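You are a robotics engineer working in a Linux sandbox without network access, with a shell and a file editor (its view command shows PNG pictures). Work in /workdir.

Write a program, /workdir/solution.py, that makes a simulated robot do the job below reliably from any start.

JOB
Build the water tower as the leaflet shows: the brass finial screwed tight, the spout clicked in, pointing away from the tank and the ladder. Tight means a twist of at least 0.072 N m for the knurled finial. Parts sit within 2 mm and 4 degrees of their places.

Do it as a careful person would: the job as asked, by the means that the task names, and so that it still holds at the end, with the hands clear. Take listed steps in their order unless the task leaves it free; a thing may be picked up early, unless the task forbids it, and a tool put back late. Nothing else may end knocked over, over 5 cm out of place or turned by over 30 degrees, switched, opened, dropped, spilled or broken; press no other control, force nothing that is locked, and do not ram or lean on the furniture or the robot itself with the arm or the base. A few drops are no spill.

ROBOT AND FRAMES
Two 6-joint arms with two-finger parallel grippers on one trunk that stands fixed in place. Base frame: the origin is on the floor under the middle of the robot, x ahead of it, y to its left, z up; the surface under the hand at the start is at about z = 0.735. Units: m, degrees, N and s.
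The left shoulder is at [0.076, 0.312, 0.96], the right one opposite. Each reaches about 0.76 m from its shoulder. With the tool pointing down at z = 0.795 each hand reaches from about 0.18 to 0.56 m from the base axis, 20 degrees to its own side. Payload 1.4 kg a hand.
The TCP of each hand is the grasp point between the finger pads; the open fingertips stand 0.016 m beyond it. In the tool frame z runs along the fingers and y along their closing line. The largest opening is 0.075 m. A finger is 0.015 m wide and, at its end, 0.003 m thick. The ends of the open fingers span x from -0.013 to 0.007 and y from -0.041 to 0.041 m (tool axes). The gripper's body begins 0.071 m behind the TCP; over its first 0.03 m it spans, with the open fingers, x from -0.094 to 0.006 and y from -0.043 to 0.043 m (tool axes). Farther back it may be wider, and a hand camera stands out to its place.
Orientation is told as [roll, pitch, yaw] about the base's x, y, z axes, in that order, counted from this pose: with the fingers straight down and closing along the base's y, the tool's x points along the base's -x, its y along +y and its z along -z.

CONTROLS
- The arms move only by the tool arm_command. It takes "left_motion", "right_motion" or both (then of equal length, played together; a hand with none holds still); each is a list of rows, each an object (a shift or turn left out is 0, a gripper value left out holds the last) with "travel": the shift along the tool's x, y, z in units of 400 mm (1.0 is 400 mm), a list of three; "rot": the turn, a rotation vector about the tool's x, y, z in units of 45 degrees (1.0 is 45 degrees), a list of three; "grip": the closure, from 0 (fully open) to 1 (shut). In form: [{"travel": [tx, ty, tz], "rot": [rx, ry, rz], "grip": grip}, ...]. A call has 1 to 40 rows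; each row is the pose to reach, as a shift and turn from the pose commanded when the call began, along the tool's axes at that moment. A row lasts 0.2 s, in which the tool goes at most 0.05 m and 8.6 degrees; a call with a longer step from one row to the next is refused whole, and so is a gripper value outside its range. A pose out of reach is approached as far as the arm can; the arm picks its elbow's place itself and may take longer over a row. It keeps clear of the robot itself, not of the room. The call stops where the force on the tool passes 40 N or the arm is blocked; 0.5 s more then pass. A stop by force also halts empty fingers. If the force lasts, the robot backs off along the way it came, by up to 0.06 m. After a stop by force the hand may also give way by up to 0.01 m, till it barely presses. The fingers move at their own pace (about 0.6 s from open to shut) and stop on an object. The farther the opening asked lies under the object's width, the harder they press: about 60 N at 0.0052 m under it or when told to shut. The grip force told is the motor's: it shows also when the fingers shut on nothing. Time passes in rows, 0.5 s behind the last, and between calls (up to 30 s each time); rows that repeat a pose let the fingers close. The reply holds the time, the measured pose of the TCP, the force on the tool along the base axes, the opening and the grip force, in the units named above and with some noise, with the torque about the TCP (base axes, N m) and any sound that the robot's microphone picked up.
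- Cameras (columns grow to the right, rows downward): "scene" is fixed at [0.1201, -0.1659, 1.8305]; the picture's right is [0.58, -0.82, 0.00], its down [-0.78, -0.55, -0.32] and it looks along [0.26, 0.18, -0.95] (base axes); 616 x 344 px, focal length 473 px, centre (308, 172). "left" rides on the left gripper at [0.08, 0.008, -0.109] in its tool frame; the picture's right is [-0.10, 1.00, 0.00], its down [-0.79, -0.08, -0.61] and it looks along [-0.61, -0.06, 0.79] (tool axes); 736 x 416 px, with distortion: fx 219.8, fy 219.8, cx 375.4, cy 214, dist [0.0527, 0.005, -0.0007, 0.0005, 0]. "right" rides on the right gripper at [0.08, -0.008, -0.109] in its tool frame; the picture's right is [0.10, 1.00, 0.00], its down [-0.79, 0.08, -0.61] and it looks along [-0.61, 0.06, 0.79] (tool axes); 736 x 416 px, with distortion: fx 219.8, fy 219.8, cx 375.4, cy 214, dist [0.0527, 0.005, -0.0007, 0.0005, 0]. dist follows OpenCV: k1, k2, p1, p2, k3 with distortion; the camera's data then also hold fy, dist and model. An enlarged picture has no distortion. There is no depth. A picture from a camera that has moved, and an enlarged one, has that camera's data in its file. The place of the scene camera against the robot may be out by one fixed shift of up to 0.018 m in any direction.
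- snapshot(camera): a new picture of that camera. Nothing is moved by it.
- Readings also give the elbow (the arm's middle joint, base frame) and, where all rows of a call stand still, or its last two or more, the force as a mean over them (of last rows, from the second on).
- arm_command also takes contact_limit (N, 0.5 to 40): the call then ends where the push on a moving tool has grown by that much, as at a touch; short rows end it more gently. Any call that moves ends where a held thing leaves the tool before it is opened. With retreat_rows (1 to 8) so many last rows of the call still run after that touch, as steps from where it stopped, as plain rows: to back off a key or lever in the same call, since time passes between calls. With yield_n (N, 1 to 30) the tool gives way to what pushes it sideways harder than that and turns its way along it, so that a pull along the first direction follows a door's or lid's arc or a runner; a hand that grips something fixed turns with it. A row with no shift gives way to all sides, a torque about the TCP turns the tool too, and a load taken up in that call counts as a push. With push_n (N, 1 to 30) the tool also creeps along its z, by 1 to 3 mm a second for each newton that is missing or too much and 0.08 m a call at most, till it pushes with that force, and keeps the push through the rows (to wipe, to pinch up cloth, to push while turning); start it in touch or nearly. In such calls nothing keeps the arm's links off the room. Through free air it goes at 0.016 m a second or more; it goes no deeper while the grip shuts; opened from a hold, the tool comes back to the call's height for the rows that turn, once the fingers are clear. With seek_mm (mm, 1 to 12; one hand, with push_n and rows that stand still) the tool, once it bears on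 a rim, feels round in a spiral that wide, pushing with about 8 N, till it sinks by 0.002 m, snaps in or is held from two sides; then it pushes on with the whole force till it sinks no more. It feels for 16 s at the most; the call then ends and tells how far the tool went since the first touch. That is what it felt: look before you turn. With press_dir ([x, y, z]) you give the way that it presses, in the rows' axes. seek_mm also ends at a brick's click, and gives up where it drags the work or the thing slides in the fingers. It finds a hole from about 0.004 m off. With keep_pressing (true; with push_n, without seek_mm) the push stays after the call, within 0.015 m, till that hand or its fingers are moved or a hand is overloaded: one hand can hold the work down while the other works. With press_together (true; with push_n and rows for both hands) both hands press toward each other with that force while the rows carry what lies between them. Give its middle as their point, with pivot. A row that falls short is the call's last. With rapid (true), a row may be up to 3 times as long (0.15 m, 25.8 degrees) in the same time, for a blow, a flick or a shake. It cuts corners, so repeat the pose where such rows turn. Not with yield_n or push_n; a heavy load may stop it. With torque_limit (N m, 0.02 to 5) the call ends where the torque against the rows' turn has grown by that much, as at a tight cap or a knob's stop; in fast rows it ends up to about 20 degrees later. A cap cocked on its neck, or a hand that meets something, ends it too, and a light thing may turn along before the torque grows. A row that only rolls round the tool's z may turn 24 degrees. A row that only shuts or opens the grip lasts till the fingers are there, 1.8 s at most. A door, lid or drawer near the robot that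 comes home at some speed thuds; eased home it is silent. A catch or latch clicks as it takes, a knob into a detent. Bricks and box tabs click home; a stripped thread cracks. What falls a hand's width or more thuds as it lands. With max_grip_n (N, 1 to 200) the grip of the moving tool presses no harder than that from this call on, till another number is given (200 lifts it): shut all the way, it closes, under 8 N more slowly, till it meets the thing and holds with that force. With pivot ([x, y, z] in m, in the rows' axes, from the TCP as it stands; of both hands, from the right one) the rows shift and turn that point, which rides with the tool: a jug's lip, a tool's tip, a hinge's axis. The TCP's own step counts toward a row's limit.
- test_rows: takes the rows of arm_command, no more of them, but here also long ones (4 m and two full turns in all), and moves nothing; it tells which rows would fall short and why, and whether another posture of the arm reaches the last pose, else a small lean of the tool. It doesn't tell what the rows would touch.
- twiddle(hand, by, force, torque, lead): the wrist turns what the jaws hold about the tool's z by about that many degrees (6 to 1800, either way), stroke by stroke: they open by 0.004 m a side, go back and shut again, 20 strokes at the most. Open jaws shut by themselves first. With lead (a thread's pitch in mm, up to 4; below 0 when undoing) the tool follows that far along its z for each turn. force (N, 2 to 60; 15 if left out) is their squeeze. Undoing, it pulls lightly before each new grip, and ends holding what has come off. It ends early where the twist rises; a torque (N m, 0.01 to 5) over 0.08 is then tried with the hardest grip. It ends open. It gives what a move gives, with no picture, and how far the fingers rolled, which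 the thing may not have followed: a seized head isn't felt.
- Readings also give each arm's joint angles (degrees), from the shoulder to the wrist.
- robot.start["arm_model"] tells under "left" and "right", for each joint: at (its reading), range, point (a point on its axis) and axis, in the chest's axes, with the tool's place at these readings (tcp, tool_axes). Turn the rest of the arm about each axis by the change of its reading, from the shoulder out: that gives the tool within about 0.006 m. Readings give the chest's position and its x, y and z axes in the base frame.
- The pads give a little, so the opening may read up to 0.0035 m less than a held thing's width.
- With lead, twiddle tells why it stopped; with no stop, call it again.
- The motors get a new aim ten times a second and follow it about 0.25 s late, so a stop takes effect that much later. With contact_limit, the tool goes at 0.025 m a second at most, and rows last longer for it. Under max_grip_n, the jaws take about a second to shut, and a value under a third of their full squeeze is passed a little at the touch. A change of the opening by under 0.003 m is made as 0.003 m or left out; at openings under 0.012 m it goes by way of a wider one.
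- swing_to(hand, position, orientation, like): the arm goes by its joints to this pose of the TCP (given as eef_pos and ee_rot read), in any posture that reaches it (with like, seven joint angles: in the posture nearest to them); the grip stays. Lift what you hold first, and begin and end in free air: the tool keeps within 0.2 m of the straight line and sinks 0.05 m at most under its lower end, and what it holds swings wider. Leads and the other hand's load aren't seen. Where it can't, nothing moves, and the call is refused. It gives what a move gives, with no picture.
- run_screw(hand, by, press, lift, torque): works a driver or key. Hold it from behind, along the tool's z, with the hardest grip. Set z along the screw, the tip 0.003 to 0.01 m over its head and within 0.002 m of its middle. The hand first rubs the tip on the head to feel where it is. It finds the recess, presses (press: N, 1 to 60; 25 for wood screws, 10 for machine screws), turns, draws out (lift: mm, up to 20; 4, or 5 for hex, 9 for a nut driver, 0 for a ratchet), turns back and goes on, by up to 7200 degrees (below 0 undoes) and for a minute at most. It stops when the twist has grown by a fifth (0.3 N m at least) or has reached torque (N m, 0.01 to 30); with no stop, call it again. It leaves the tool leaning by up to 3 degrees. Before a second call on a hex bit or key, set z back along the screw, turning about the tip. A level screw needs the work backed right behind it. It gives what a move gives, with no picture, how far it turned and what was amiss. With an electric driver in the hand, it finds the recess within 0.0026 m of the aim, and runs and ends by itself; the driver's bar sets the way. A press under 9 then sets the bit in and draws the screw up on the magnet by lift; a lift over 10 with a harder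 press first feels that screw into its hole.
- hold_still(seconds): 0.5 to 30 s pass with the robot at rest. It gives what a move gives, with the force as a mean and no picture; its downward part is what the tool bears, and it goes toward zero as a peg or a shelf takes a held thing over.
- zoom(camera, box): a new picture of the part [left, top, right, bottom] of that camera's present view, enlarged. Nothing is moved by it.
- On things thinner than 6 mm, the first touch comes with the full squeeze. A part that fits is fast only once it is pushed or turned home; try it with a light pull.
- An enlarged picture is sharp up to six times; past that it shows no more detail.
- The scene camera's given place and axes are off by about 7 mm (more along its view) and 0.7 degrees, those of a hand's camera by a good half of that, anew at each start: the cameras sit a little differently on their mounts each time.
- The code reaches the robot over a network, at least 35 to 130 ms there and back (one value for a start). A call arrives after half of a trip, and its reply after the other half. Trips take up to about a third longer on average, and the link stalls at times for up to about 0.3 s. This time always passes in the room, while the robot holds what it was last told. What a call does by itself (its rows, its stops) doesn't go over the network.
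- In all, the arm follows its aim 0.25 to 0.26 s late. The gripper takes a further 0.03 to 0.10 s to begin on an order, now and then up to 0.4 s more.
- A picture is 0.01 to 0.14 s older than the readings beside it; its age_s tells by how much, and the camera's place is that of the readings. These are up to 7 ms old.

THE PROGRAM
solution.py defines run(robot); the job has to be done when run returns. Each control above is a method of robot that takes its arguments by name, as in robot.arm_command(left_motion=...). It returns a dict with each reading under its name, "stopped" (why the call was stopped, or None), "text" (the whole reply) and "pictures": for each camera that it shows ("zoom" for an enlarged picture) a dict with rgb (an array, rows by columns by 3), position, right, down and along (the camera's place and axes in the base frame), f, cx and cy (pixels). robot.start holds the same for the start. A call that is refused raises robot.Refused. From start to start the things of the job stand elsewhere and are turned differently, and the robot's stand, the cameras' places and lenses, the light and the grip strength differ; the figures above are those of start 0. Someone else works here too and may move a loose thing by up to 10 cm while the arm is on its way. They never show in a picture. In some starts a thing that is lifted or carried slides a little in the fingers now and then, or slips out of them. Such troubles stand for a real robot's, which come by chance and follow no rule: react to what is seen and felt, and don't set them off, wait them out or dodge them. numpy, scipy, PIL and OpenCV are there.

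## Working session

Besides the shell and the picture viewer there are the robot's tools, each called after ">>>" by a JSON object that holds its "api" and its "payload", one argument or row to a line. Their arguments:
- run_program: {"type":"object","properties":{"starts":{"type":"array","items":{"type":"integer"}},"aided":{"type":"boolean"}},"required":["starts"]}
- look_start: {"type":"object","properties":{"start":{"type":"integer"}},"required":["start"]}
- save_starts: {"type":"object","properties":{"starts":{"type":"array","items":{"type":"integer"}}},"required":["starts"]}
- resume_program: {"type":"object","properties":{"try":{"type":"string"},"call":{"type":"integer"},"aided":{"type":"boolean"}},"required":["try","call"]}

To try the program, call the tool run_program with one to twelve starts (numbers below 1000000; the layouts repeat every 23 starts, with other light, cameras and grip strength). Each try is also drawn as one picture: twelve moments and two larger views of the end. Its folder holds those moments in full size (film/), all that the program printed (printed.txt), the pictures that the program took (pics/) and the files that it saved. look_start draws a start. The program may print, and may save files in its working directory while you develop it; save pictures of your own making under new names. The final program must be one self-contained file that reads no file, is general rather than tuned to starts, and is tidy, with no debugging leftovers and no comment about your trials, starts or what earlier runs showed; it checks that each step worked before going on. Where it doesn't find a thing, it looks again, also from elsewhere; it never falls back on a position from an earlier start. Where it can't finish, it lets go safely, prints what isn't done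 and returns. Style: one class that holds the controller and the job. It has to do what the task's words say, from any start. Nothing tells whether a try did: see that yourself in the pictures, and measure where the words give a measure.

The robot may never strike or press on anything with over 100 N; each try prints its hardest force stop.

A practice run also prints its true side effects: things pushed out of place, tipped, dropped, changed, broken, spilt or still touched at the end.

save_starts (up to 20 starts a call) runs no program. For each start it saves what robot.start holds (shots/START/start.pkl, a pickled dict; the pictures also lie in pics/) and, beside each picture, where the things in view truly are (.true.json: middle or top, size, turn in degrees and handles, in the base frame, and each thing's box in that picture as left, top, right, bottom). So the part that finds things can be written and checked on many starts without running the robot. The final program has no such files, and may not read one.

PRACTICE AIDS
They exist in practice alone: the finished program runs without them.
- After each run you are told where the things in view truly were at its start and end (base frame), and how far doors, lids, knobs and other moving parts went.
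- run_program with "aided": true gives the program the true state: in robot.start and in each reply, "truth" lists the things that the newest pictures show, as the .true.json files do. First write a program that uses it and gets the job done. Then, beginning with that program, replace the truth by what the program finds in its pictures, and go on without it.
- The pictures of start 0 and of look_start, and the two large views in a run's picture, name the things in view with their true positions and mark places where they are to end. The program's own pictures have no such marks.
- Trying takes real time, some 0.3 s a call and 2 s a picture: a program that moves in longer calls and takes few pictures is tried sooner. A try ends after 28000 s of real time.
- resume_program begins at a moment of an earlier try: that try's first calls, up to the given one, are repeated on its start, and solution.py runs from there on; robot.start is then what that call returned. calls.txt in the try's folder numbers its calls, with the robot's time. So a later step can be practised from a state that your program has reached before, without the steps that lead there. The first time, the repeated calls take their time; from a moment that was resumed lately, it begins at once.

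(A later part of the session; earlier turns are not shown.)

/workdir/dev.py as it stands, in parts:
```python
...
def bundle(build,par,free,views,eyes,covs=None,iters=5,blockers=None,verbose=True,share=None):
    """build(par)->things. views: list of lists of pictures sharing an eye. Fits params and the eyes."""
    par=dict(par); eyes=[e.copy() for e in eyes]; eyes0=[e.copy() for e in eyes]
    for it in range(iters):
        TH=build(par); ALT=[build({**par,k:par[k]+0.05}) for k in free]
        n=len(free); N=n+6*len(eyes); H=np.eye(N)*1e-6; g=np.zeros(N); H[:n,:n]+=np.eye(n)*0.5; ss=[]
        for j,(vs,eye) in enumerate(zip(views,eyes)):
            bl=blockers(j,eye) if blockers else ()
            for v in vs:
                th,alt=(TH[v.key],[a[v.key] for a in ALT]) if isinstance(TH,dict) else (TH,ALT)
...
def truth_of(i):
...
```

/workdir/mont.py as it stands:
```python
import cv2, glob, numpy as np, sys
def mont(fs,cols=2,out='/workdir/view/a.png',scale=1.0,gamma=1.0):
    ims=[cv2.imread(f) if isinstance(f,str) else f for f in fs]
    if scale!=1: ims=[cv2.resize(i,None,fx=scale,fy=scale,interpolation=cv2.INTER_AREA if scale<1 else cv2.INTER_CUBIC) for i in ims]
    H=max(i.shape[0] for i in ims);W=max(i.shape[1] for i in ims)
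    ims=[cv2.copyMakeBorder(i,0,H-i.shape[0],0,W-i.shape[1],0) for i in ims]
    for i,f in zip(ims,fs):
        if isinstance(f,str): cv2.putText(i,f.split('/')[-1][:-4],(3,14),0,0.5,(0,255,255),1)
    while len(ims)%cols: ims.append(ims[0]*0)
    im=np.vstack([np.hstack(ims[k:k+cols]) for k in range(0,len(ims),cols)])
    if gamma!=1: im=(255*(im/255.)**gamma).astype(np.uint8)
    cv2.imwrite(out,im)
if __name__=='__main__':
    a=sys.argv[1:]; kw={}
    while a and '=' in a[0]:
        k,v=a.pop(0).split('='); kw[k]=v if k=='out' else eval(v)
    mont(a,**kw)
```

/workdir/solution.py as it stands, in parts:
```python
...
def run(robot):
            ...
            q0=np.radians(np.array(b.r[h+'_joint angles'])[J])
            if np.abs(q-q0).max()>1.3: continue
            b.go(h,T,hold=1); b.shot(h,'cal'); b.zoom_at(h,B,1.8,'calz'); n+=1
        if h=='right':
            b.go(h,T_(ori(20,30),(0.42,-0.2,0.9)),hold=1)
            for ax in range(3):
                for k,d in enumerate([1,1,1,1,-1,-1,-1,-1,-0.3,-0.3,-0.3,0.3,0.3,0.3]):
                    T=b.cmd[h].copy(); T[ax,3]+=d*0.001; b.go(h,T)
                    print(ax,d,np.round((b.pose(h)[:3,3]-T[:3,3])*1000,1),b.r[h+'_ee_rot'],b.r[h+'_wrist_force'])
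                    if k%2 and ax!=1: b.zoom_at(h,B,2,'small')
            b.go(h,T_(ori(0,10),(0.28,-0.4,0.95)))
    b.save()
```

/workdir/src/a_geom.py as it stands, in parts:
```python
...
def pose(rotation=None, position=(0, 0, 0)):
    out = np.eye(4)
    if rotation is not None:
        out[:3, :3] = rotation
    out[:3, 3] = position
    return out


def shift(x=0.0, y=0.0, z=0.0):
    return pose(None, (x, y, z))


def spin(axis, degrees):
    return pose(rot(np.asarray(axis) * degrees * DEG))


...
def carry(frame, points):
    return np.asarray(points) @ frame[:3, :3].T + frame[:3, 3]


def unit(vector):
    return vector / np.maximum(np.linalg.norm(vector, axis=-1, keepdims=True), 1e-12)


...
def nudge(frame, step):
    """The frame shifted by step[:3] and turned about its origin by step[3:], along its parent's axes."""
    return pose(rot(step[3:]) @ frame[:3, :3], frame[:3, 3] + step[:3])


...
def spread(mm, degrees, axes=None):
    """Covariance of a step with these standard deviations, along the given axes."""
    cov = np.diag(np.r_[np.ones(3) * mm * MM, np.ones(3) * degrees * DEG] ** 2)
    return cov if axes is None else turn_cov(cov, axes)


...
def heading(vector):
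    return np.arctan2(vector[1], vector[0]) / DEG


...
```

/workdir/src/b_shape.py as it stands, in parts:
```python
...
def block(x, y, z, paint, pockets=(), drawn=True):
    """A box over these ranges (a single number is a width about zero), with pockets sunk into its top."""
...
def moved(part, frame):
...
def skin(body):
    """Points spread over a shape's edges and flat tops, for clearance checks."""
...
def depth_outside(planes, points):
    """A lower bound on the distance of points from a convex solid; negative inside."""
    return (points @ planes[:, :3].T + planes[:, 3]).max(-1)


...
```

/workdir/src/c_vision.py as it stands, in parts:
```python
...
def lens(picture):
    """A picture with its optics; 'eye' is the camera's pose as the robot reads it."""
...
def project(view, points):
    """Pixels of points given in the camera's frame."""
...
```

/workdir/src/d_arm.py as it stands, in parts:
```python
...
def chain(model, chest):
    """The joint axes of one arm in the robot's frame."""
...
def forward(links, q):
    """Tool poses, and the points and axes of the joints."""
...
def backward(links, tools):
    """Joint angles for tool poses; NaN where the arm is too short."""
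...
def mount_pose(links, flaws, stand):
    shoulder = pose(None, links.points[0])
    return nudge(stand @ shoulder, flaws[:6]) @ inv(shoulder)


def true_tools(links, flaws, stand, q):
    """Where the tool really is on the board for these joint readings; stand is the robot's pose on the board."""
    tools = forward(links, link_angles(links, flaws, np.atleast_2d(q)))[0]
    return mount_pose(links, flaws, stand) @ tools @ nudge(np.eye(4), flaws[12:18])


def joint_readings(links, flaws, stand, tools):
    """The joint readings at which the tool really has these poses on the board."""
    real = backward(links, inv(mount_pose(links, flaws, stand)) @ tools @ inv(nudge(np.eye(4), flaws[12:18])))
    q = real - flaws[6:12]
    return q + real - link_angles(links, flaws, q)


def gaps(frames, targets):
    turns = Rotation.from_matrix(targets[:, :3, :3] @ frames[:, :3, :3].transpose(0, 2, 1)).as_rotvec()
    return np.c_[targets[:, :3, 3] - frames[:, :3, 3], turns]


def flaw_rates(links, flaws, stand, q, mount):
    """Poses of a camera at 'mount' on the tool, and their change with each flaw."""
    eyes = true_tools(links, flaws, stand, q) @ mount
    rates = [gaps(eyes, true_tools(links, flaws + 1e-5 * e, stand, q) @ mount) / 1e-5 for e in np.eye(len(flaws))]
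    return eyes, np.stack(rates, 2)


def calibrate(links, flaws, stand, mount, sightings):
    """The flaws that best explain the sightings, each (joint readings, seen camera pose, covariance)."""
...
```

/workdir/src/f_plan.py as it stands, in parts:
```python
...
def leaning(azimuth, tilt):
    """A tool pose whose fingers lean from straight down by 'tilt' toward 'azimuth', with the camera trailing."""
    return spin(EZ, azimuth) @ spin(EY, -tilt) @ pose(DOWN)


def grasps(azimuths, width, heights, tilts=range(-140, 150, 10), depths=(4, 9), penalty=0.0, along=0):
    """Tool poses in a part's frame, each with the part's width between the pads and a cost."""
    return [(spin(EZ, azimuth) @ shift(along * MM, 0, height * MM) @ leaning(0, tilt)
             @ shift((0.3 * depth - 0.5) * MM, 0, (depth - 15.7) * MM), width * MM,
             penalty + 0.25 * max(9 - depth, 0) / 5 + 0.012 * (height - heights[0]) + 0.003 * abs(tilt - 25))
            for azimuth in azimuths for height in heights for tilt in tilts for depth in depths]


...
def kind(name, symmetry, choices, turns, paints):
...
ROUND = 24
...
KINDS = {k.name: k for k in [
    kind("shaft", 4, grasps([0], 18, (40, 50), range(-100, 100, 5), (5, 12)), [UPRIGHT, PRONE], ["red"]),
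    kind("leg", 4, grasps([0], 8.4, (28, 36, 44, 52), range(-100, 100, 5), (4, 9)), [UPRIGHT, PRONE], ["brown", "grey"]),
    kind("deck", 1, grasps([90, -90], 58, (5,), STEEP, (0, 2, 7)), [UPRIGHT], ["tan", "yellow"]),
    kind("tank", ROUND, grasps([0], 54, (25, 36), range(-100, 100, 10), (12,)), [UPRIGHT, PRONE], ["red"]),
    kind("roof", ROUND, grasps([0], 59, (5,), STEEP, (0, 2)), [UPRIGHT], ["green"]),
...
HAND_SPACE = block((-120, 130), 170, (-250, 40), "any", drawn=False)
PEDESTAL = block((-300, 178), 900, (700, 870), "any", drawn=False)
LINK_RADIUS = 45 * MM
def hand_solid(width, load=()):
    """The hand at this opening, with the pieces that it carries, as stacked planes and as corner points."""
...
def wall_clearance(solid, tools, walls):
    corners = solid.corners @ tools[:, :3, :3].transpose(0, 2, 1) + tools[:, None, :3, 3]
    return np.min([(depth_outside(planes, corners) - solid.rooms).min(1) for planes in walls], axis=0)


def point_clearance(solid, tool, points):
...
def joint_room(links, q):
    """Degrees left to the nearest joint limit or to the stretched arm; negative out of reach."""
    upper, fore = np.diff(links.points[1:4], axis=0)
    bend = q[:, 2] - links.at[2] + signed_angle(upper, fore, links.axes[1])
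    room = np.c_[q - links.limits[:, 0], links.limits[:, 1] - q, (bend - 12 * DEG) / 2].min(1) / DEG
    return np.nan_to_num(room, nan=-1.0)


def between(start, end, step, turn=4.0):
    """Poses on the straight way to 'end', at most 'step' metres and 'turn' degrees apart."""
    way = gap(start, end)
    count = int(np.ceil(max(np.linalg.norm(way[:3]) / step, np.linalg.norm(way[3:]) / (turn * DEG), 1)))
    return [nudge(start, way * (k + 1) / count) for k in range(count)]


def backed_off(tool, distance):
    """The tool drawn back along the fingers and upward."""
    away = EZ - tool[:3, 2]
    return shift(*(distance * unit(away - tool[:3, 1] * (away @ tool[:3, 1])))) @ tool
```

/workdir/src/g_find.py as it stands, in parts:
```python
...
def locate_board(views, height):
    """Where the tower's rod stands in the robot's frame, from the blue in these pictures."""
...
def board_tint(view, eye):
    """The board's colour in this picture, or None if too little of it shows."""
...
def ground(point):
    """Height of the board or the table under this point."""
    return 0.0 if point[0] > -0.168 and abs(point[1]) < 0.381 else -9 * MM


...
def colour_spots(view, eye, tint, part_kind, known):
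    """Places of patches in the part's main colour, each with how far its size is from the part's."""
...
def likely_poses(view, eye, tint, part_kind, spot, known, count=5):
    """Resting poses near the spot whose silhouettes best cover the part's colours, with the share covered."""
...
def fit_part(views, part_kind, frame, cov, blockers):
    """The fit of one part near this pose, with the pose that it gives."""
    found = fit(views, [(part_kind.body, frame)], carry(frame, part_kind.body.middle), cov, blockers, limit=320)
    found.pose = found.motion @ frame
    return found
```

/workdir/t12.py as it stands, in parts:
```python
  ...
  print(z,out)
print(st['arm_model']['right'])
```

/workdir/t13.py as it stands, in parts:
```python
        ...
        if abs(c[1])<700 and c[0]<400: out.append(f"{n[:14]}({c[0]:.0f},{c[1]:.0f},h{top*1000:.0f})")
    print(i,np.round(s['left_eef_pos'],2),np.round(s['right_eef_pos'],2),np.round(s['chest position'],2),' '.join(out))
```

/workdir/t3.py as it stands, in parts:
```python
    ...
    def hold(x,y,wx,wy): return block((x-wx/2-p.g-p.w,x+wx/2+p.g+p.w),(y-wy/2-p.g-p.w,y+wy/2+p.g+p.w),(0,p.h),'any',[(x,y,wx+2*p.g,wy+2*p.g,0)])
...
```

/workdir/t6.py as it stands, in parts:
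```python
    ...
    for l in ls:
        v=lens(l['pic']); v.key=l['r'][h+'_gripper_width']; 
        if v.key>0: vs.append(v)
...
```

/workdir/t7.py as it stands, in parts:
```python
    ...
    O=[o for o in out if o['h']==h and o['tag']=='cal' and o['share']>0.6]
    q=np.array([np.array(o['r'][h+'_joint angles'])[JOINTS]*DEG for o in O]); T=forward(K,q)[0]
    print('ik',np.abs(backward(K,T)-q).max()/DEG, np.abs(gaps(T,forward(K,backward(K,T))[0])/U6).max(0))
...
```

```bash
cd /workdir; cat > src/h_builder.py <<'E'
# ---------------------------------------------------------------- the builder

BOARD_HEIGHT = 0.744
WIDEST = 75 * MM
SQUEEZE = 40.0
GAZE = unit(np.array([-0.36, 0.0, 0.93]))
# Where to look for parts: hand, point on the board (mm), turn away from the arm's plane and tilt (degrees).
VANTAGES = [("right", (-40, -250), -20, 0), ("left", (-30, 230), 15, 0), ("right", (0, -150), 35, 25),
            ("left", (-30, 80), -35, 25), ("right", (-40, -40), -25, 20), ("left", (40, 150), 35, 30),
            ("right", (40, -300), 25, 15), ("left", (-60, 330), -40, 5), ("right", (-110, -300), 60, -10),
            ("left", (-100, 0), 0, 0), ("right", (80, -60), 20, 10), ("left", (80, 60), -10, 15)]
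SPOTS = [(x, y) for x in (-120, -70, -20, 30, 80) for y in (-300, -240, -180, -120, -50, 20, 70, 120, 190, 260)]


class TowerBuilder:
    """Holds the controller of both arms and the steps of the job. All poses are in the board's frame."""

    def __init__(self, robot):
        self.robot = robot
        self.rng = np.random.default_rng(0)
        start = robot.start
        views = {name: lens(picture) for name, picture in start["pictures"].items()}
        self.stand = shift(*-locate_board(views.values(), BOARD_HEIGHT))
        self.base = np.eye(4)
        self.hands = {name: SimpleNamespace(
            name=name, links=chain(start["arm_model"][name], start["chest position"]), flaws=FLAW_MEAN.copy(),
            doubt=np.diag(FLAW_SIGMA ** 2), sightings=[], drift=np.eye(4), optics=views[name], tint=None, grip=0.0,
            part=None, hold=None, parked=False) for name in ("right", "left")}
        self.take_readings(start)
        for hand in self.hands.values():
            hand.aim = hand.read
            hand.mount = inv(hand.read) @ hand.optics.eye
        self.parts = [self.new_part("shaft", None, (0, 0, 8), (ROD_TOP, 14))]
        self.parts += [self.new_part("leg", home, (*seat, 8), (14,)) for home, seat in zip(LEG_HOLDERS, LEG_SEATS)]
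        self.parts += [self.new_part("deck", None, (0, 0, 70), (ROD_TOP, 76)),
                       self.new_part("tank", None, (0, 0, 79), (ROD_TOP,)),
                       self.new_part("roof", None, (0, 0, 129), (ROD_TOP,)),
                       self.new_part("finial", None, (0, 0, 149), (ROD_TOP,)),
                       self.new_part("ladder", LADDER_HOLDER, (0, -59, 8), (14,)),
                       self.new_part("spout", None, (0, 43, 73), (79,))]

    @staticmethod
    def new_part(name, home, seat, mouths):
        """A part with its seat in the tower and the heights at which its foot meets a hole or the rod (mm)."""
        return SimpleNamespace(kind=KINDS[name], pose=None if home is None else shift(home[0] * MM, home[1] * MM),
                               seat=shift(*np.multiply(seat, MM)), mouths=np.multiply(mouths, MM), fitted=False,
                               last_seen=None)

    # ------------------------------------------------------------ readings and motion

    def take_readings(self, reply):
        for name, hand in self.hands.items():
            turn = Rotation.from_euler("xyz", reply[name + "_ee_rot"], degrees=True).as_matrix()
            hand.read = pose(turn @ DOWN, reply[name + "_eef_pos"])
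            hand.q = backward(hand.links, hand.read[None])[0]
            if np.isnan(hand.q).any():
                hand.q = np.array(reply[name + "_joint angles"])[JOINTS] * DEG
            hand.width = reply[name + "_gripper_width"]
            hand.force = np.array(reply[name + "_wrist_force"])
            hand.torque = np.array(reply[name + "_wrist_torque"])

    def tools(self, hand, q):
        return hand.drift @ true_tools(hand.links, hand.flaws, self.stand, q)

    def tool(self, hand):
        return self.tools(hand, hand.q)[0]

    def joints(self, hand, tools):
        return joint_readings(hand.links, hand.flaws, self.stand, inv(hand.drift) @ np.reshape(tools, (-1, 4, 4)))

    def aimed(self, hand):
        """The pose that the hand is being told to hold."""
        q = backward(hand.links, hand.aim[None])
        return self.tools(hand, hand.q if np.isnan(q).any() else q)[0]

    def play(self, hand, aims, **options):
        """Commands the hand through poses given as the robot reads them."""
        hand.parked, aims = False, list(aims)
        while aims:
            steps = [gap(np.eye(4), inv(hand.aim) @ aim) for aim in aims[:40]]
            steps = list(itertools.takewhile(lambda step: np.linalg.norm(step[3:]) < 160 * DEG, steps))
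            rows = [{"travel": list(s[:3] / 0.4), "rot": list(s[3:] / (45 * DEG)), "grip": hand.grip} for s in steps]
            reply = self.robot.arm_command(**{hand.name + "_motion": rows}, **options)
            self.take_readings(reply)
            hand.aim, aims = aims[len(rows) - 1], aims[len(rows):]
            if reply["stopped"] or "out of reach" in reply["text"]:
                hand.aim = hand.read
                raise RuntimeError(f"the {hand.name} hand was stopped: {reply['stopped'] or 'out of reach'}")
        return reply

    def glide(self, hand, targets, step=8 * MM, **options):
        """Moves the tool in straight lines through the targets."""
        tools = [self.aimed(hand)]
        for target in targets:
            tools += between(tools[-1], target, step)
        q = self.joints(hand, tools[1:])
        if joint_room(hand.links, q).min() < 0:
            raise RuntimeError(f"the {hand.name} hand cannot reach that far")
        return self.play(hand, forward(hand.links, q)[0], **options)

    def set_jaws(self, hand, opening, squeeze=SQUEEZE):
        hand.grip = float(np.clip(1 - opening / WIDEST, 0, 1))
        self.play(hand, [hand.aim] * (1 if opening else 3), max_grip_n=squeeze)

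    def other(self, hand):
        return self.hands["left" if hand.name == "right" else "right"]

    def loose_things(self, without=None):
        held = [hand.part for hand in self.hands.values()]
        return [p for p in self.parts if p.pose is not None and p is not without and not any(p is h for h in held)]

    def obstacles(self, hand, without=None):
        """Points on everything small, and the planes of the large solids."""
        points = [carry(self.base, BASE_SKIN), FITTINGS_SKIN]
        points += [carry(p.pose, p.kind.skin) for p in self.loose_things(without)]
        walls = [BOARD.pieces[0].planes, np.array([[0, 0, 1, 9 * MM]]), LEAFLET.pieces[0].planes,
                 moved(PEDESTAL, self.stand).planes] + [solid.planes for solid in CLUTTER]
        if hand is not None:
            walls.append(moved(HAND_SPACE, self.tool(self.other(hand))).planes)
        return np.vstack(points), walls

    def clearances(self, hand, solid, q, obstacles):
        """The room round the hand and the forearm in each of these postures, one at a time."""
        points, walls = obstacles
        tools = self.tools(hand, q)
        joints = carry(mount_pose(hand.links, hand.flaws, self.stand), forward(hand.links, q)[1])
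        balls = np.stack([joints[:, 4], joints[:, 3], 0.75 * joints[:, 3] + 0.25 * joints[:, 2]], 1)
        room = np.minimum(wall_clearance(solid, tools, walls),
                          np.min([depth_outside(w, balls).min(1) for w in walls], axis=0) - LINK_RADIUS)
        for tool, centres, least in zip(tools, balls, room):
            high = points[points[:, 2] > centres[:, 2].min() - LINK_RADIUS - 20 * MM]
            links = np.linalg.norm(high[:, None] - centres, axis=2).min(initial=1.0) - LINK_RADIUS
            yield min(least, links, point_clearance(solid, tool, points))

    def loaded(self, hand):
        return hand_solid(hand.width, [moved(hand.part.kind.box, hand.hold)] if hand.part else [])

    def route(self, hand, end, margin):
        """Joint angles along a way to 'end' that keeps the margin except close to its two ends."""
        solid, obstacles = self.loaded(hand), self.obstacles(hand)
        ends = np.array([hand.q, end])
        first, last = (min(room, margin) - 1 * MM for room in self.clearances(hand, solid, ends, obstacles))
        ways = [ends]
        for count in (1, 2, 2) * 80:
            shares = np.sort(self.rng.uniform(-0.2, 1.2, count)).clip(0, 1)[:, None]
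            tools = self.tools(hand, hand.q + shares * (end - hand.q))
            tools[:, :3, 3] += np.c_[self.rng.normal(0, 0.04, (count, 2)), self.rng.uniform(0, 0.18, count)]
            vias = np.clip(self.joints(hand, tools), hand.links.limits[:, 0] + 0.06, hand.links.limits[:, 1] - 0.06)
            if joint_room(hand.links, vias).min() > 1:
                ways.append(np.vstack([hand.q, vias, end]))
        ways.sort(key=lambda way: np.linalg.norm(np.diff(way, axis=0) * JOINT_LEVERS, axis=1).sum())
        for way in ways:
            q, along = resample(way, 9 * MM)
            need = np.minimum(margin, np.minimum(first + 0.2 * along, last + 0.2 * (along[-1] - along)))
            order = self.rng.permutation(len(q))
            if all(room >= least for room, least in zip(self.clearances(hand, solid, q[order], obstacles), need[order])):
                return way
        raise RuntimeError(f"no free way for the {hand.name} hand")

    def travel(self, hand, end, margin=15 * MM):
        """Moves the arm to these joint angles round whatever stands in the way."""
        hand.drift = np.eye(4)
        q, _ = resample(self.route(hand, end, margin), 1 * MM)
        aims = forward(hand.links, q)[0]
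        steps = np.linalg.norm(gaps(aims[:-1], aims[1:]).reshape(-1, 2, 3), axis=2) / (34 * MM, 6.5 * DEG)
        clock = np.r_[0, np.cumsum(steps.max(1))]
        ticks = np.r_[np.cumsum([0.3, 0.6]), np.arange(1.8, clock[-1] - 1.1, 0.9), clock[-1] - np.array([1.1, 0.5, 0.15, 0, 0])]
        self.play(hand, aims[np.searchsorted(clock, np.sort(ticks.clip(0, clock[-1])))])
        hand.aim = nudge(hand.aim, 0.3 * gap(hand.aim, hand.read))

    def park(self, hand):
        if not hand.parked:
            side = 1 if hand.name == "left" else -1
            rest = shift(0.25, side * 0.47, 1.0) @ leaning(side * 40, 15)
            self.travel(hand, backward(hand.links, rest[None])[0])
            hand.parked = True

    def go(self, hand, tool, margin=15 * MM):
        self.park(self.other(hand))
        hand.drift = np.eye(4)
        end = self.joints(hand, tool)
        if joint_room(hand.links, end)[0] < 0:
            raise RuntimeError(f"the {hand.name} hand cannot reach that far")
        self.travel(hand, end[0], margin)

    def face(self, hand, point, turn, tilt, distance, room):
        """Brings the hand's camera to look at a point, from as near the wanted side as the arm can."""
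        self.park(self.other(hand))
        azimuth = heading(point - carry(self.stand, hand.links.points[0])) + turn
        options = sorted(itertools.product(range(-90, 91, 15), range(-20, 50, 10), (1, 1.15, 1.3, 1.5)),
                         key=lambda o: abs(o[0]) + 2 * abs(o[1]) + 150 * (o[2] - 1))
        tools = np.array([shift(*point) @ leaning(azimuth + a, tilt + t) @ shift(*(-hand.mount[:3, 3] - GAZE * distance * d))
                          for a, t, d in options])
        q = self.joints(hand, tools)
        q = q[joint_room(hand.links, q) > 5]
        for end, free in zip(q, self.clearances(hand, self.loaded(hand), q, self.obstacles(hand))):
            if free > 15 * MM and self.tools(hand, end)[0, 2, 3] > room:
                return self.travel(hand, end)
        raise RuntimeError(f"the {hand.name} hand finds no place to look from")

    # ------------------------------------------------------------ looking

    def picture(self, hand, points=None):
        """A picture from the hand's camera: all of its view, or enlarged round these points."""
        if points is None:
            return lens(self.robot.snapshot(camera=hand.name)["pictures"][hand.name])
        optics = hand.optics
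        pixels = project(optics, carry(inv(self.tool(hand) @ hand.mount), points)).clip(0, optics.size)
        half = optics.size / 2 * np.clip(((np.ptp(pixels, axis=0) + 16) / optics.size).max(), 1 / 5, 0.8)
        centre = np.clip((pixels.min(0) + pixels.max(0)) / 2, half, optics.size - half)
        box = [float(edge) for edge in np.r_[centre - half, centre + half]]
        return lens(self.robot.zoom(camera=hand.name, box=box)["pictures"]["zoom"])

    def own_things(self, hand, margin):
        tool = self.tool(hand)
        return [(FINGERS[s], tool @ shift(y=s * hand.width / 2), margin) for s in (-1, 1)] + [(PALM, tool, 4 * MM)]

    def blockers(self, hand, without=None, margin=1 * MM):
        """What may hide things from the hand's camera, apart from the base."""
        things = self.own_things(hand, margin) + [(LEAFLET, np.eye(4), 2 * MM)]
        things += [(p.kind.body, p.pose, margin) for p in self.loose_things(without)]
        if hand.part and hand.part is not without:
            things.append((hand.part.kind.body, self.tool(hand) @ hand.hold, margin))
        return things

    def fit_mount(self, hand):
        """Measures where the camera sits on the hand by the open fingers."""
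        fingers = [(FINGERS[s], shift(y=s * hand.width / 2)) for s in (-1, 1)]
        close = self.picture(hand, carry(self.tool(hand), [(0, s * 0.055, z) for s in (-1, 1) for z in (0.03, -0.02)]))
        views = [(view, hand.mount) for view in (self.picture(hand), close)]
        found = fit(views, fingers, hand.mount[:3, 3], spread(4, 0.3))
        if found.share > 0.6:
            hand.mount = inv(found.motion) @ hand.mount
        return found.share > 0.6

    def look(self, hand, focus=None, wide=True):
        """Takes pictures and corrects the hand's pose by the base, the holders and the board in them."""
        views = ([self.picture(hand)] if wide else []) + ([] if focus is None else [self.picture(hand, focus)])
        eye = self.tool(hand) @ hand.mount
        rates = flaw_rates(hand.links, hand.flaws, self.stand, hand.q, hand.mount)[1][0]
        cov = rates @ hand.doubt @ rates.T + spread(0.6, 0.12)
        marks = [(BASE, self.base), (FITTINGS, np.eye(4)), (BOARD, np.eye(4))]
        for widen in (1, 9):
            found = fit([(view, eye) for view in views], marks, eye[:3, 3], cov * widen, self.blockers(hand))
            if found.share > 0.42 and found.count > 30:
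                seen = inv(found.motion) @ eye
                if wide:
                    hand.sightings.append((hand.q, seen, np.linalg.inv(found.info + np.linalg.inv(spread(40, 8)))))
                    hand.flaws, hand.doubt = calibrate(hand.links, hand.flaws, self.stand, hand.mount, hand.sightings)
                hand.drift = np.eye(4)
                hand.drift = seen @ inv(self.tool(hand) @ hand.mount)
                break
            if found.count < 150:
                break
        eye = self.tool(hand) @ hand.mount
        if wide and hand.tint is None:
            hand.tint = board_tint(views[0], eye)
        return [(view, eye) for view in views]

    def refit(self, hand, part, views, cov):
        """Corrects a resting part's pose from these pictures, and tells whether it is there."""
        found = fit_part(views[-1:], part.kind, part.pose, cov, self.blockers(hand, part) + [(BASE, self.base, 0.5 * MM)])
        if found.share > 0.5 and found.count > 20:
            part.pose = found.pose
        return found.share > 0.5 and found.count > 20

    def identify(self, hand, part, view, eye):
        """Looks closer at each patch of the part's colour in the picture, and takes the part's pose if it is one."""
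        known = self.blockers(hand, part, 3 * MM) + [(BASE, self.base, 2 * MM), (FITTINGS, np.eye(4), 2 * MM)]
        size = np.linalg.norm(np.ptp(part.kind.body.corners, axis=0))
        for spot, _ in sorted(colour_spots(view, eye, hand.tint, part.kind, known), key=lambda s: s[1])[:3]:
            close = self.picture(hand, spot + 0.8 * size * np.vstack([np.eye(3), -np.eye(3)]))
            fits = [fit_part([(close, eye)], part.kind, frame, spread((3, 3, 1), (1.5, 1.5, 6)), known)
                    for frame, _ in likely_poses(close, eye, hand.tint, part.kind, spot, known)]
            best = max(fits, key=lambda found: found.score, default=None)
            if best and best.share > 0.6 and best.count > 40:
                part.pose = settled(part.kind, best.pose)
                return

    def search(self, parts):
        """Looks from one place after another until these parts are found."""
        near = next((p.last_seen for p in parts if p.last_seen is not None), None)
        vantages = VANTAGES if near is None else sorted(VANTAGES, key=lambda v: np.linalg.norm(np.multiply(v[1], MM) - near[:2]))
        for name, point, turn, tilt in vantages:
            missing = [part for part in parts if part.pose is None]
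            if not missing:
                break
            hand = self.hands[name]
            self.face(hand, np.r_[point, 0] * MM, turn, tilt, 0.28, 0.13)
            (view, eye), = self.look(hand)
            for part in sorted(missing, key=lambda p: -len(p.kind.skin)):
                self.identify(hand, part, view, eye)

    def survey(self):
        """Calibrates each camera and arm against the board, then finds the loose parts."""
        for hand in self.hands.values():
            self.set_jaws(hand, WIDEST)
        for hand in self.hands.values():
            side, mounted = (1 if hand.name == "left" else -1), False
            for point, turn, tilt in (((-20, 60), 0, 15), ((0, 30), -45, 25), ((0, 110), 45, 10), ((0, 0), 15, 40)):
                self.face(hand, np.array([point[0], side * point[1], 0]) * MM, side * turn, tilt, 0.33, 0.215)
                mounted = mounted or self.fit_mount(hand)
                self.look(hand, BASE.corners[:8])
            if not mounted or len(hand.sightings) < 3 or hand.tint is None:
                raise RuntimeError(f"the {hand.name} camera does not find the board")
        self.search(self.parts)

    # ------------------------------------------------------------ planning grasps

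    def stations(self, part, relays):
        """Where the part may be taken from or put: its seat first, then its present place, then free places."""
        def station(frame, rise, cost=0.0, mouths=()):
            return SimpleNamespace(pose=frame, rise=rise, cost=cost, mouths=mouths, seat=False)
        seat = station(self.seat_of(part), part.mouths[0] - part.seat[2, 3] + 9 * MM, 0.0, part.mouths)
        seat.seat = True
        out = [seat, station(part.pose, 16 * MM)]
        if not relays:
            return out
        points = self.obstacles(None, part)[0]
        for rest in part.kind.rests:
            upright = rest[2, 2] > 0.9
            radius = np.linalg.norm(carry(rest, part.kind.body.corners)[:, :2], axis=1).max()
            if upright and part.kind.name == "spout":
                out += [station(shift(*np.multiply(SPOUT_HOLDER, MM)) @ spin(EZ, yaw), 16 * MM, 0.0, [6 * MM])
                        for yaw in (0, 90, 180, 270)]
            elif upright or part.pose[2, 2] < 0.7 or part.kind.name == "spout":
                for spot in np.multiply(SPOTS, MM):
                    free = np.linalg.norm(points[:, :2] - spot, axis=1).min() - radius
                    if free > 15 * MM and -0.16 < spot[0] - radius and spot[0] + radius < 0.14:
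                        out += [station(shift(*spot) @ spin(EZ, yaw) @ rest, 16 * MM, 0.012 / free)
                                for yaw in range(0, 360 // part.kind.symmetry if upright else 360, 15 if upright else 30)]
        return out

    def seat_of(self, part):
        if part.kind.name == "spout":
            deck = self.named("deck")
            return deck.pose @ inv(deck.seat) @ part.seat
        return self.base @ part.seat

    def named(self, name):
        return next(part for part in self.parts if part.kind.name == name)

    def station_cost(self, hand, part, station, tool, width, obstacles, slack):
        """The cost of working at a station with this tool pose, by how close hand and joints come to their limits."""
        raised = shift(z=station.rise) @ tool
        free = [tool, backed_off(tool, 15 * MM), backed_off(tool, HOVER)]
        loaded = between(tool, raised, 22 * MM) + [backed_off(raised, standoff(station))]
        q = self.joints(hand, free + loaded)
        room = joint_room(hand.links, q).min()
        if room < 1 + 3 * slack:
            return np.inf
        points, walls = obstacles
        around = np.vstack([points, carry(station.pose, part.kind.skin)]), walls
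        least, clear = (0.2 + slack) * MM, 1.0
        for gap_ in itertools.chain(self.clearances(hand, hand_solid(opening_for(width)), q[:3], around),
                                    self.clearances(hand, hand_solid(width), q[3:], obstacles)):
            clear = min(clear, gap_)
            if clear < least:
                return np.inf
        return 1.5 * np.exp(-room / 8) + 2 * np.exp(-clear / (1.5 * MM))

    def plan(self, part, relays=False):
        """The next place to take the part from or put it, on the cheapest chain of grasps that ends in its seat."""
        part_kind, hands = part.kind, list(self.hands.values())
        holder = next((hand for hand in hands if hand.part is part), None)
        tools, widths, costs = part_kind.grasps, part_kind.widths, part_kind.costs
        if holder:
            tools, widths, costs = np.vstack([tools, [inv(holder.hold)]]), np.r_[widths, holder.span], np.r_[costs, 0]
        stations, obstacles = self.stations(part, relays), self.obstacles(None, part)
        nodes = grasp_nodes(stations, part_kind.twins, tools, widths)
        count = len(nodes.grasp)
        place, grasp, frames = (np.concatenate([column] * 2) for column in (nodes.place, nodes.grasp, nodes.tools))
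        mode = grasp + len(tools) * (np.arange(2 * count) >= count)
        room = np.concatenate([joint_room(hand.links, self.joints(hand, nodes.tools)) for hand in hands])
        cost = np.tile(nodes.cost, 2) + 1.5 * np.exp(-room / 8)
        held = len(tools) * (1 + hands.index(holder)) - 1 if holder else -1
        keep = (room > 1) & ~((place == 1) & bool(holder)) & ((grasp < len(part_kind.grasps)) | (mode == held))
        place, grasp, mode, frames, cost = (column[keep] for column in (place, grasp, mode, frames, cost))
        checked = np.zeros(len(cost), bool)
        while True:
            chain_, total = cheapest_chain(place, mode, cost, np.tile(costs, 2) + REGRASP_COST, len(stations), held)
            if not relays and total > 2 * REGRASP_COST + 1:
                return self.plan(part, relays=True)
            if not chain_:
                raise RuntimeError(f"no way to grasp the {part_kind.name}")
            if checked[chain_].all():
                n = chain_[0]
                return hands[mode[n] // len(tools)], stations[place[n]], frames[n], widths[grasp[n]]
            for n in chain_:
                if not checked[n]:
                    checked[n] = True
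                    cost[n] += self.station_cost(hands[mode[n] // len(tools)], part, stations[place[n]], frames[n],
                                                 widths[grasp[n]], obstacles, 0.0 if mode[n] == held else 1.0)
E
cat >> src/f_plan.py <<'E'


BASE_SKIN, FITTINGS_SKIN = skin(BASE), skin(FITTINGS)
# The table beside the board holds other people's things.
CLUTTER = [block((-200, 600), (-1000, -520), (-9, 90), "any", drawn=False),
           block((130, 600), (430, 1000), (-9, 300), "any", drawn=False)]
JOINT_LEVERS = np.array([0.45, 0.45, 0.35, 0.22, 0.18, 0.12])
HOVER = 45 * MM
REGRASP_COST = 3.0


def resample(way, step):
    """Joint angles along a chain of straight joint moves, with the rough distance that the hand has gone."""
    marks = np.r_[0, np.cumsum(np.linalg.norm(np.diff(way, axis=0) * JOINT_LEVERS, axis=1) + 1e-9)]
    along = np.linspace(0, marks[-1], int(marks[-1] / step) + 2)
    return np.stack([np.interp(along, marks, column) for column in way.T], 1), along


def opening_for(width):
    return min(max(width + 7 * MM, 13 * MM), 75 * MM)


def standoff(station):
    """How far beside and above a station's way in the free travel ends."""
    return 8 * MM if station.pose[2, 3] + station.rise > ROD_TOP * MM else 35 * MM


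def settled(part_kind, frame):
    """The pose, spun about a lying round part's own axis so that its y axis is level."""
    if part_kind.symmetry != ROUND or frame[2, 2] > 0.7:
        return frame
    return frame @ spin(EZ, np.arctan2(frame[2, 1], frame[2, 0]) / DEG)


def grasp_nodes(stations, twins, tools, widths):
    """Every grasp at every station that keeps the hand off the board: station, grasp, tool pose and cost."""
    local = (twins[:, None] @ tools).reshape(-1, 4, 4)
    grasp = np.tile(np.arange(len(tools)), len(twins))
    solids = {width: hand_solid(opening_for(width)) for width in set(widths)}
    usable, columns = {}, []
    for k, station in enumerate(stations):
        level = tuple(station.pose[2].round(5))
        if level not in usable:
            frames, height = station.pose @ local, np.zeros(len(local))
            floor = [np.array([[0, 0, 1, -ground(station.pose[:3, 3])]])]
            for width, solid in solids.items():
                height[widths[grasp] == width] = wall_clearance(solid, frames[widths[grasp] == width], floor)
            lean = np.abs(frames[:, 2, 1])
            chosen = np.flatnonzero((height > 0.2 * MM) & (lean < 0.3) & (frames[:, 2, 2] < 0.2))
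            usable[level] = chosen, 3 * lean[chosen] + 0.5 * np.exp(-height[chosen] / (1.5 * MM))
        chosen, cost = usable[level]
        columns.append((np.full(len(chosen), k), grasp[chosen], station.pose @ local[chosen], cost + station.cost))
    return SimpleNamespace(**dict(zip(("place", "grasp", "tools", "cost"), map(np.concatenate, zip(*columns)))))


def cheapest_chain(place, mode, cost, mode_costs, stations, held):
    """Nodes that alternately take and put the part, from station 1 (or the mode held) to station 0, and their cost."""
    left = np.r_[0.0, np.full(stations - 1, np.inf)]
    for _ in range(4 if stations > 2 else 1):
        put = cost + np.where(place == 1, np.inf, left[place])
        carried = np.full(len(mode_costs), np.inf)
        np.minimum.at(carried, mode, put)
        take = np.where(mode == held, np.inf, cost + (carried + mode_costs)[mode])
        np.minimum.at(left, place, take)
    total = left[1] if held < 0 else carried[held] + mode_costs[held]
    nodes, here, now = [], 1, held
    while np.isfinite(total) and here != 0:
        if now < 0:
            nodes.append(np.where(place == here, take, np.inf).argmin())
            now = mode[nodes[-1]]
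        nodes.append(np.where(mode == now, put, np.inf).argmin())
        here, now = place[nodes[-1]], -1
    return nodes, total
E
cat > offline.py <<'E'
from dev import *
def true_pose(n,c,yaw,tilt):
    P=shift(*c)@spin(EZ,yaw)
    if n=='spout': return P@shift(0.0155,0.022)@pose(np.c_[EZ,-EX,-EY])
    if n=='finial': return settled(KINDS[n],P@shift(0,0.0125)@pose(np.c_[EX,EZ,-EY]))
    z=-0.009 if c[2]<0.025 and n=='shaft' else 0
    return shift(c[0],c[1],z)@spin(EZ,yaw+(90 if n=='deck' else 0))
def make(i):
    s=pickle.load(open(f'shots/{i}/start.pkl','rb')); O,T=truth_of(i)
    b=TowerBuilder(SimpleNamespace(start=s)); b.stand=shift(*-O)
    for n,c,y,t in T:
        if n not in('leg','ladder'): b.named(n).pose=true_pose(n,c,y,t)
    for h in b.hands.values():
        side=1 if h.name=='left' else -1
        h.q=backward(h.links,(shift(0.25,side*0.47,1.0)@leaning(side*40,15))[None])[0]
    return b
def desc(T):
    az=heading(np.cross(T[:3,1],EZ)); a=np.array([np.cos(az*DEG),np.sin(az*DEG),0])
    return f"az{az:.0f}/t{np.arctan2(T[:3,2]@a,-T[2,2])/DEG:.0f}"+(f"/l{np.arcsin(T[2,1])/DEG:.0f}" if abs(T[2,1])>0.05 else '')
def simulate(b,only=None):
    out=[]
    for p in b.parts:
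        t=time.time(); s=''
        if only is None or p.kind.name in only:
          try:
            for k in range(5):
                h,st,T,w=b.plan(p); h.part=p; h.hold=inv(T)@p.pose; h.span=w
                h2,st,T2,w=b.plan(p); h.part=None; p.pose=T2@h.hold
                s+=f" {h.name[0]}:{desc(T)}>{desc(T2)}"+(f" w{w*1000:.0f}" if p.kind.name in('ladder','spout') else '')+(f" h{inv(h.hold)[2,3]*1000:.0f}" if st.seat else f"@{st.pose[0,3]*1000:.0f},{st.pose[1,3]*1000:.0f}")
                if st.seat: break
          except RuntimeError as e: s+=' FAIL '+str(e)
          out.append(f"{p.kind.name}{s} ({time.time()-t:.0f}s)")
        for h in b.hands.values(): h.part=None
        p.pose=b.seat_of(p) if p.kind.name!='leg' or p.pose[2,3]<0.004 else p.pose; p.fitted=True
    return out
if __name__=='__main__':
    for i in eval(sys.argv[1]):
        b=make(i); print(i,-b.stand[:2,3],' | '.join(simulate(b,sys.argv[2:] or None)),flush=True)
E
timeout 550 python3 offline.py "[0,3]"
```

```text
0 [ 0.415 -0.12 ] shaft r:az66/t55>az-0/t55 h40 (1s) | leg l:az0/t45>az-90/t45 h39 (4s) | leg r:az0/t45>az90/t45 h47 (3s) | leg l:az0/t50>az0/t50 h31 (3s) | leg l:az-90/t55>az-0/t55 h30 (2s) | deck r:az-83/t20>az90/t20 h20 (0s) | tank r:az-34/t30>az30/t30 h27 (4s) | roof r:az-23/t20>az15/t20 h20 (2s) | finial r:az-78/t-30>az-15/t60 h14 (1s) | ladder r:az90/t50>az90/t50 w14 h35 (1s) | spout l:az-151/t30>az-120/t30 w4@-95,273 l:az-120/t-30>az-90/t60 w4@-55,215 r:az90/t50>az-0/t50 w4 h44 (6s)
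3 [ 0.515 -0.02 ] shaft r:az65/t60>az-0/t60 h39 (1s) | leg l:az0/t45>az-90/t45 h39 (2s) | leg l:az0/t30>az0/t30@-120,70 r:az90/t55>az90/t55 h30 (24s) | leg l:az0/t50>az0/t50 h31 (1s) | leg l:az0/t45>az0/t45 h47 (1s) | deck FAIL no way to grasp the deck (0s) | tank r:az-54/t50>az30/t50 h25 (1s) | roof r:az-0/t30>az30/t30 h19 (1s) | finial r:az-25/t40>az150/t-50 h16 (0s) | ladder l:az0/t50>az0/t50 w3 h93 (1s) | spout l:az66/t-30>az-90/t60 w4@-55,215 l:az0/t50>az-90/t50 w12 h26 (1s)
```

```bash
cd /workdir; cat > t15.py <<'E'
from offline import *
b=make(3)
for p in b.parts[:5]: p.pose=b.seat_of(p)
p=b.named('deck'); st=b.stations(p,False); ob=b.obstacles(None,p)
for g,w in zip(p.kind.grasps[1::3],p.kind.widths):
    T=st[0].pose@g
    print(desc(T),[(h.name[0],joint_room(h.links,b.joints(h,[T,shift(z=st[0].rise+0.008)@T])).round(0),round(b.station_cost(h,p,st[0],T,w,ob,1.0),1)) for h in b.hands.values()],(b.joints(b.hands['right'],[shift(z=st[0].rise+0.008)@T])/DEG).round(0))
E
python3 t15.py
```

```text
az90/t-30 [('r', array([-1., -1.]), inf), ('l', array([2., 2.]), inf)] [[ 42.  nan  nan  nan  nan -44.]]
az90/t-20 [('r', array([-1., -1.]), inf), ('l', array([1., 1.]), inf)] [[ 40.  nan  nan  nan  nan -48.]]
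az90/t-10 [('r', array([-1., -1.]), inf), ('l', array([-1., -1.]), inf)] [[ 38.  nan  nan  nan  nan -52.]]
az90/t0 [('r', array([-1., -1.]), inf), ('l', array([-1., -1.]), inf)] [[ 35.  nan  nan  nan  nan -55.]]
az90/t10 [('r', array([-1., -1.]), inf), ('l', array([-1., -1.]), inf)] [[ 33.  nan  nan  nan  nan -57.]]
az90/t20 [('r', array([ 6., -1.]), inf), ('l', array([-1., -1.]), inf)] [[ 30.  nan  nan  nan  nan -59.]]
az90/t30 [('r', array([15., -3.]), inf), ('l', array([-1., -1.]), inf)] [[ 27.  62.  20.  83.  63. -60.]]
az90/t40 [('r', array([20., 11.]), np.float64(0.6)), ('l', array([-1., -1.]), inf)] [[ 23.  49.  47.  64.  54. -60.]]
az90/t50 [('r', array([25., 18.]), np.float64(0.4)), ('l', array([-1., -1.]), inf)] [[ 21.  44.  61.  51.  44. -60.]]
az90/t60 [('r', array([28., 23.]), np.float64(0.3)), ('l', array([-1., -1.]), inf)] [[ 18.  41.  72.  38.  34. -57.]]
az-90/t-30 [('r', array([7., 7.]), np.float64(0.8)), ('l', array([-1., -1.]), inf)] [[ 18.  47.  58.  63.  62. 111.]]
az-90/t-20 [('r', array([6., 6.]), np.float64(1.0)), ('l', array([-1., -1.]), inf)] [[ 21.  51.  46.  75.  71. 112.]]
az-90/t-10 [('r', array([ 3., -1.]), inf), ('l', array([-1., -1.]), inf)] [[ 24.  nan  nan  nan  nan 115.]]
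az-90/t0 [('r', array([ 1., -1.]), inf), ('l', array([-1., -1.]), inf)] [[ 27.  nan  nan  nan  nan 117.]]
az-90/t10 [('r', array([-1., -1.]), inf), ('l', array([-1., -1.]), inf)] [[ 30.  nan  nan  nan  nan 121.]]
az-90/t20 [('r', array([-1., -1.]), inf), ('l', array([-1., -1.]), inf)] [[ 33.  nan  nan  nan  nan 125.]]
az-90/t30 [('r', array([-1., -1.]), inf), ('l', array([ 9., -1.]), inf)] [[ 36.  nan  nan  nan  nan 130.]]
az-90/t40 [('r', array([-1., -1.]), inf), ('l', array([17.,  5.]), np.float64(0.9))] [[ 39.  nan  nan  nan  nan 136.]]
az-90/t50 [('r', array([-1., -1.]), inf), ('l', array([22., 15.]), np.float64(0.4))] [[ 41.  nan  nan  nan  nan 143.]]
az-90/t60 [('r', array([-1., -1.]), inf), ('l', array([27., 22.]), np.float64(0.3))] [[ 42.  nan  nan  nan  nan 151.]]
```

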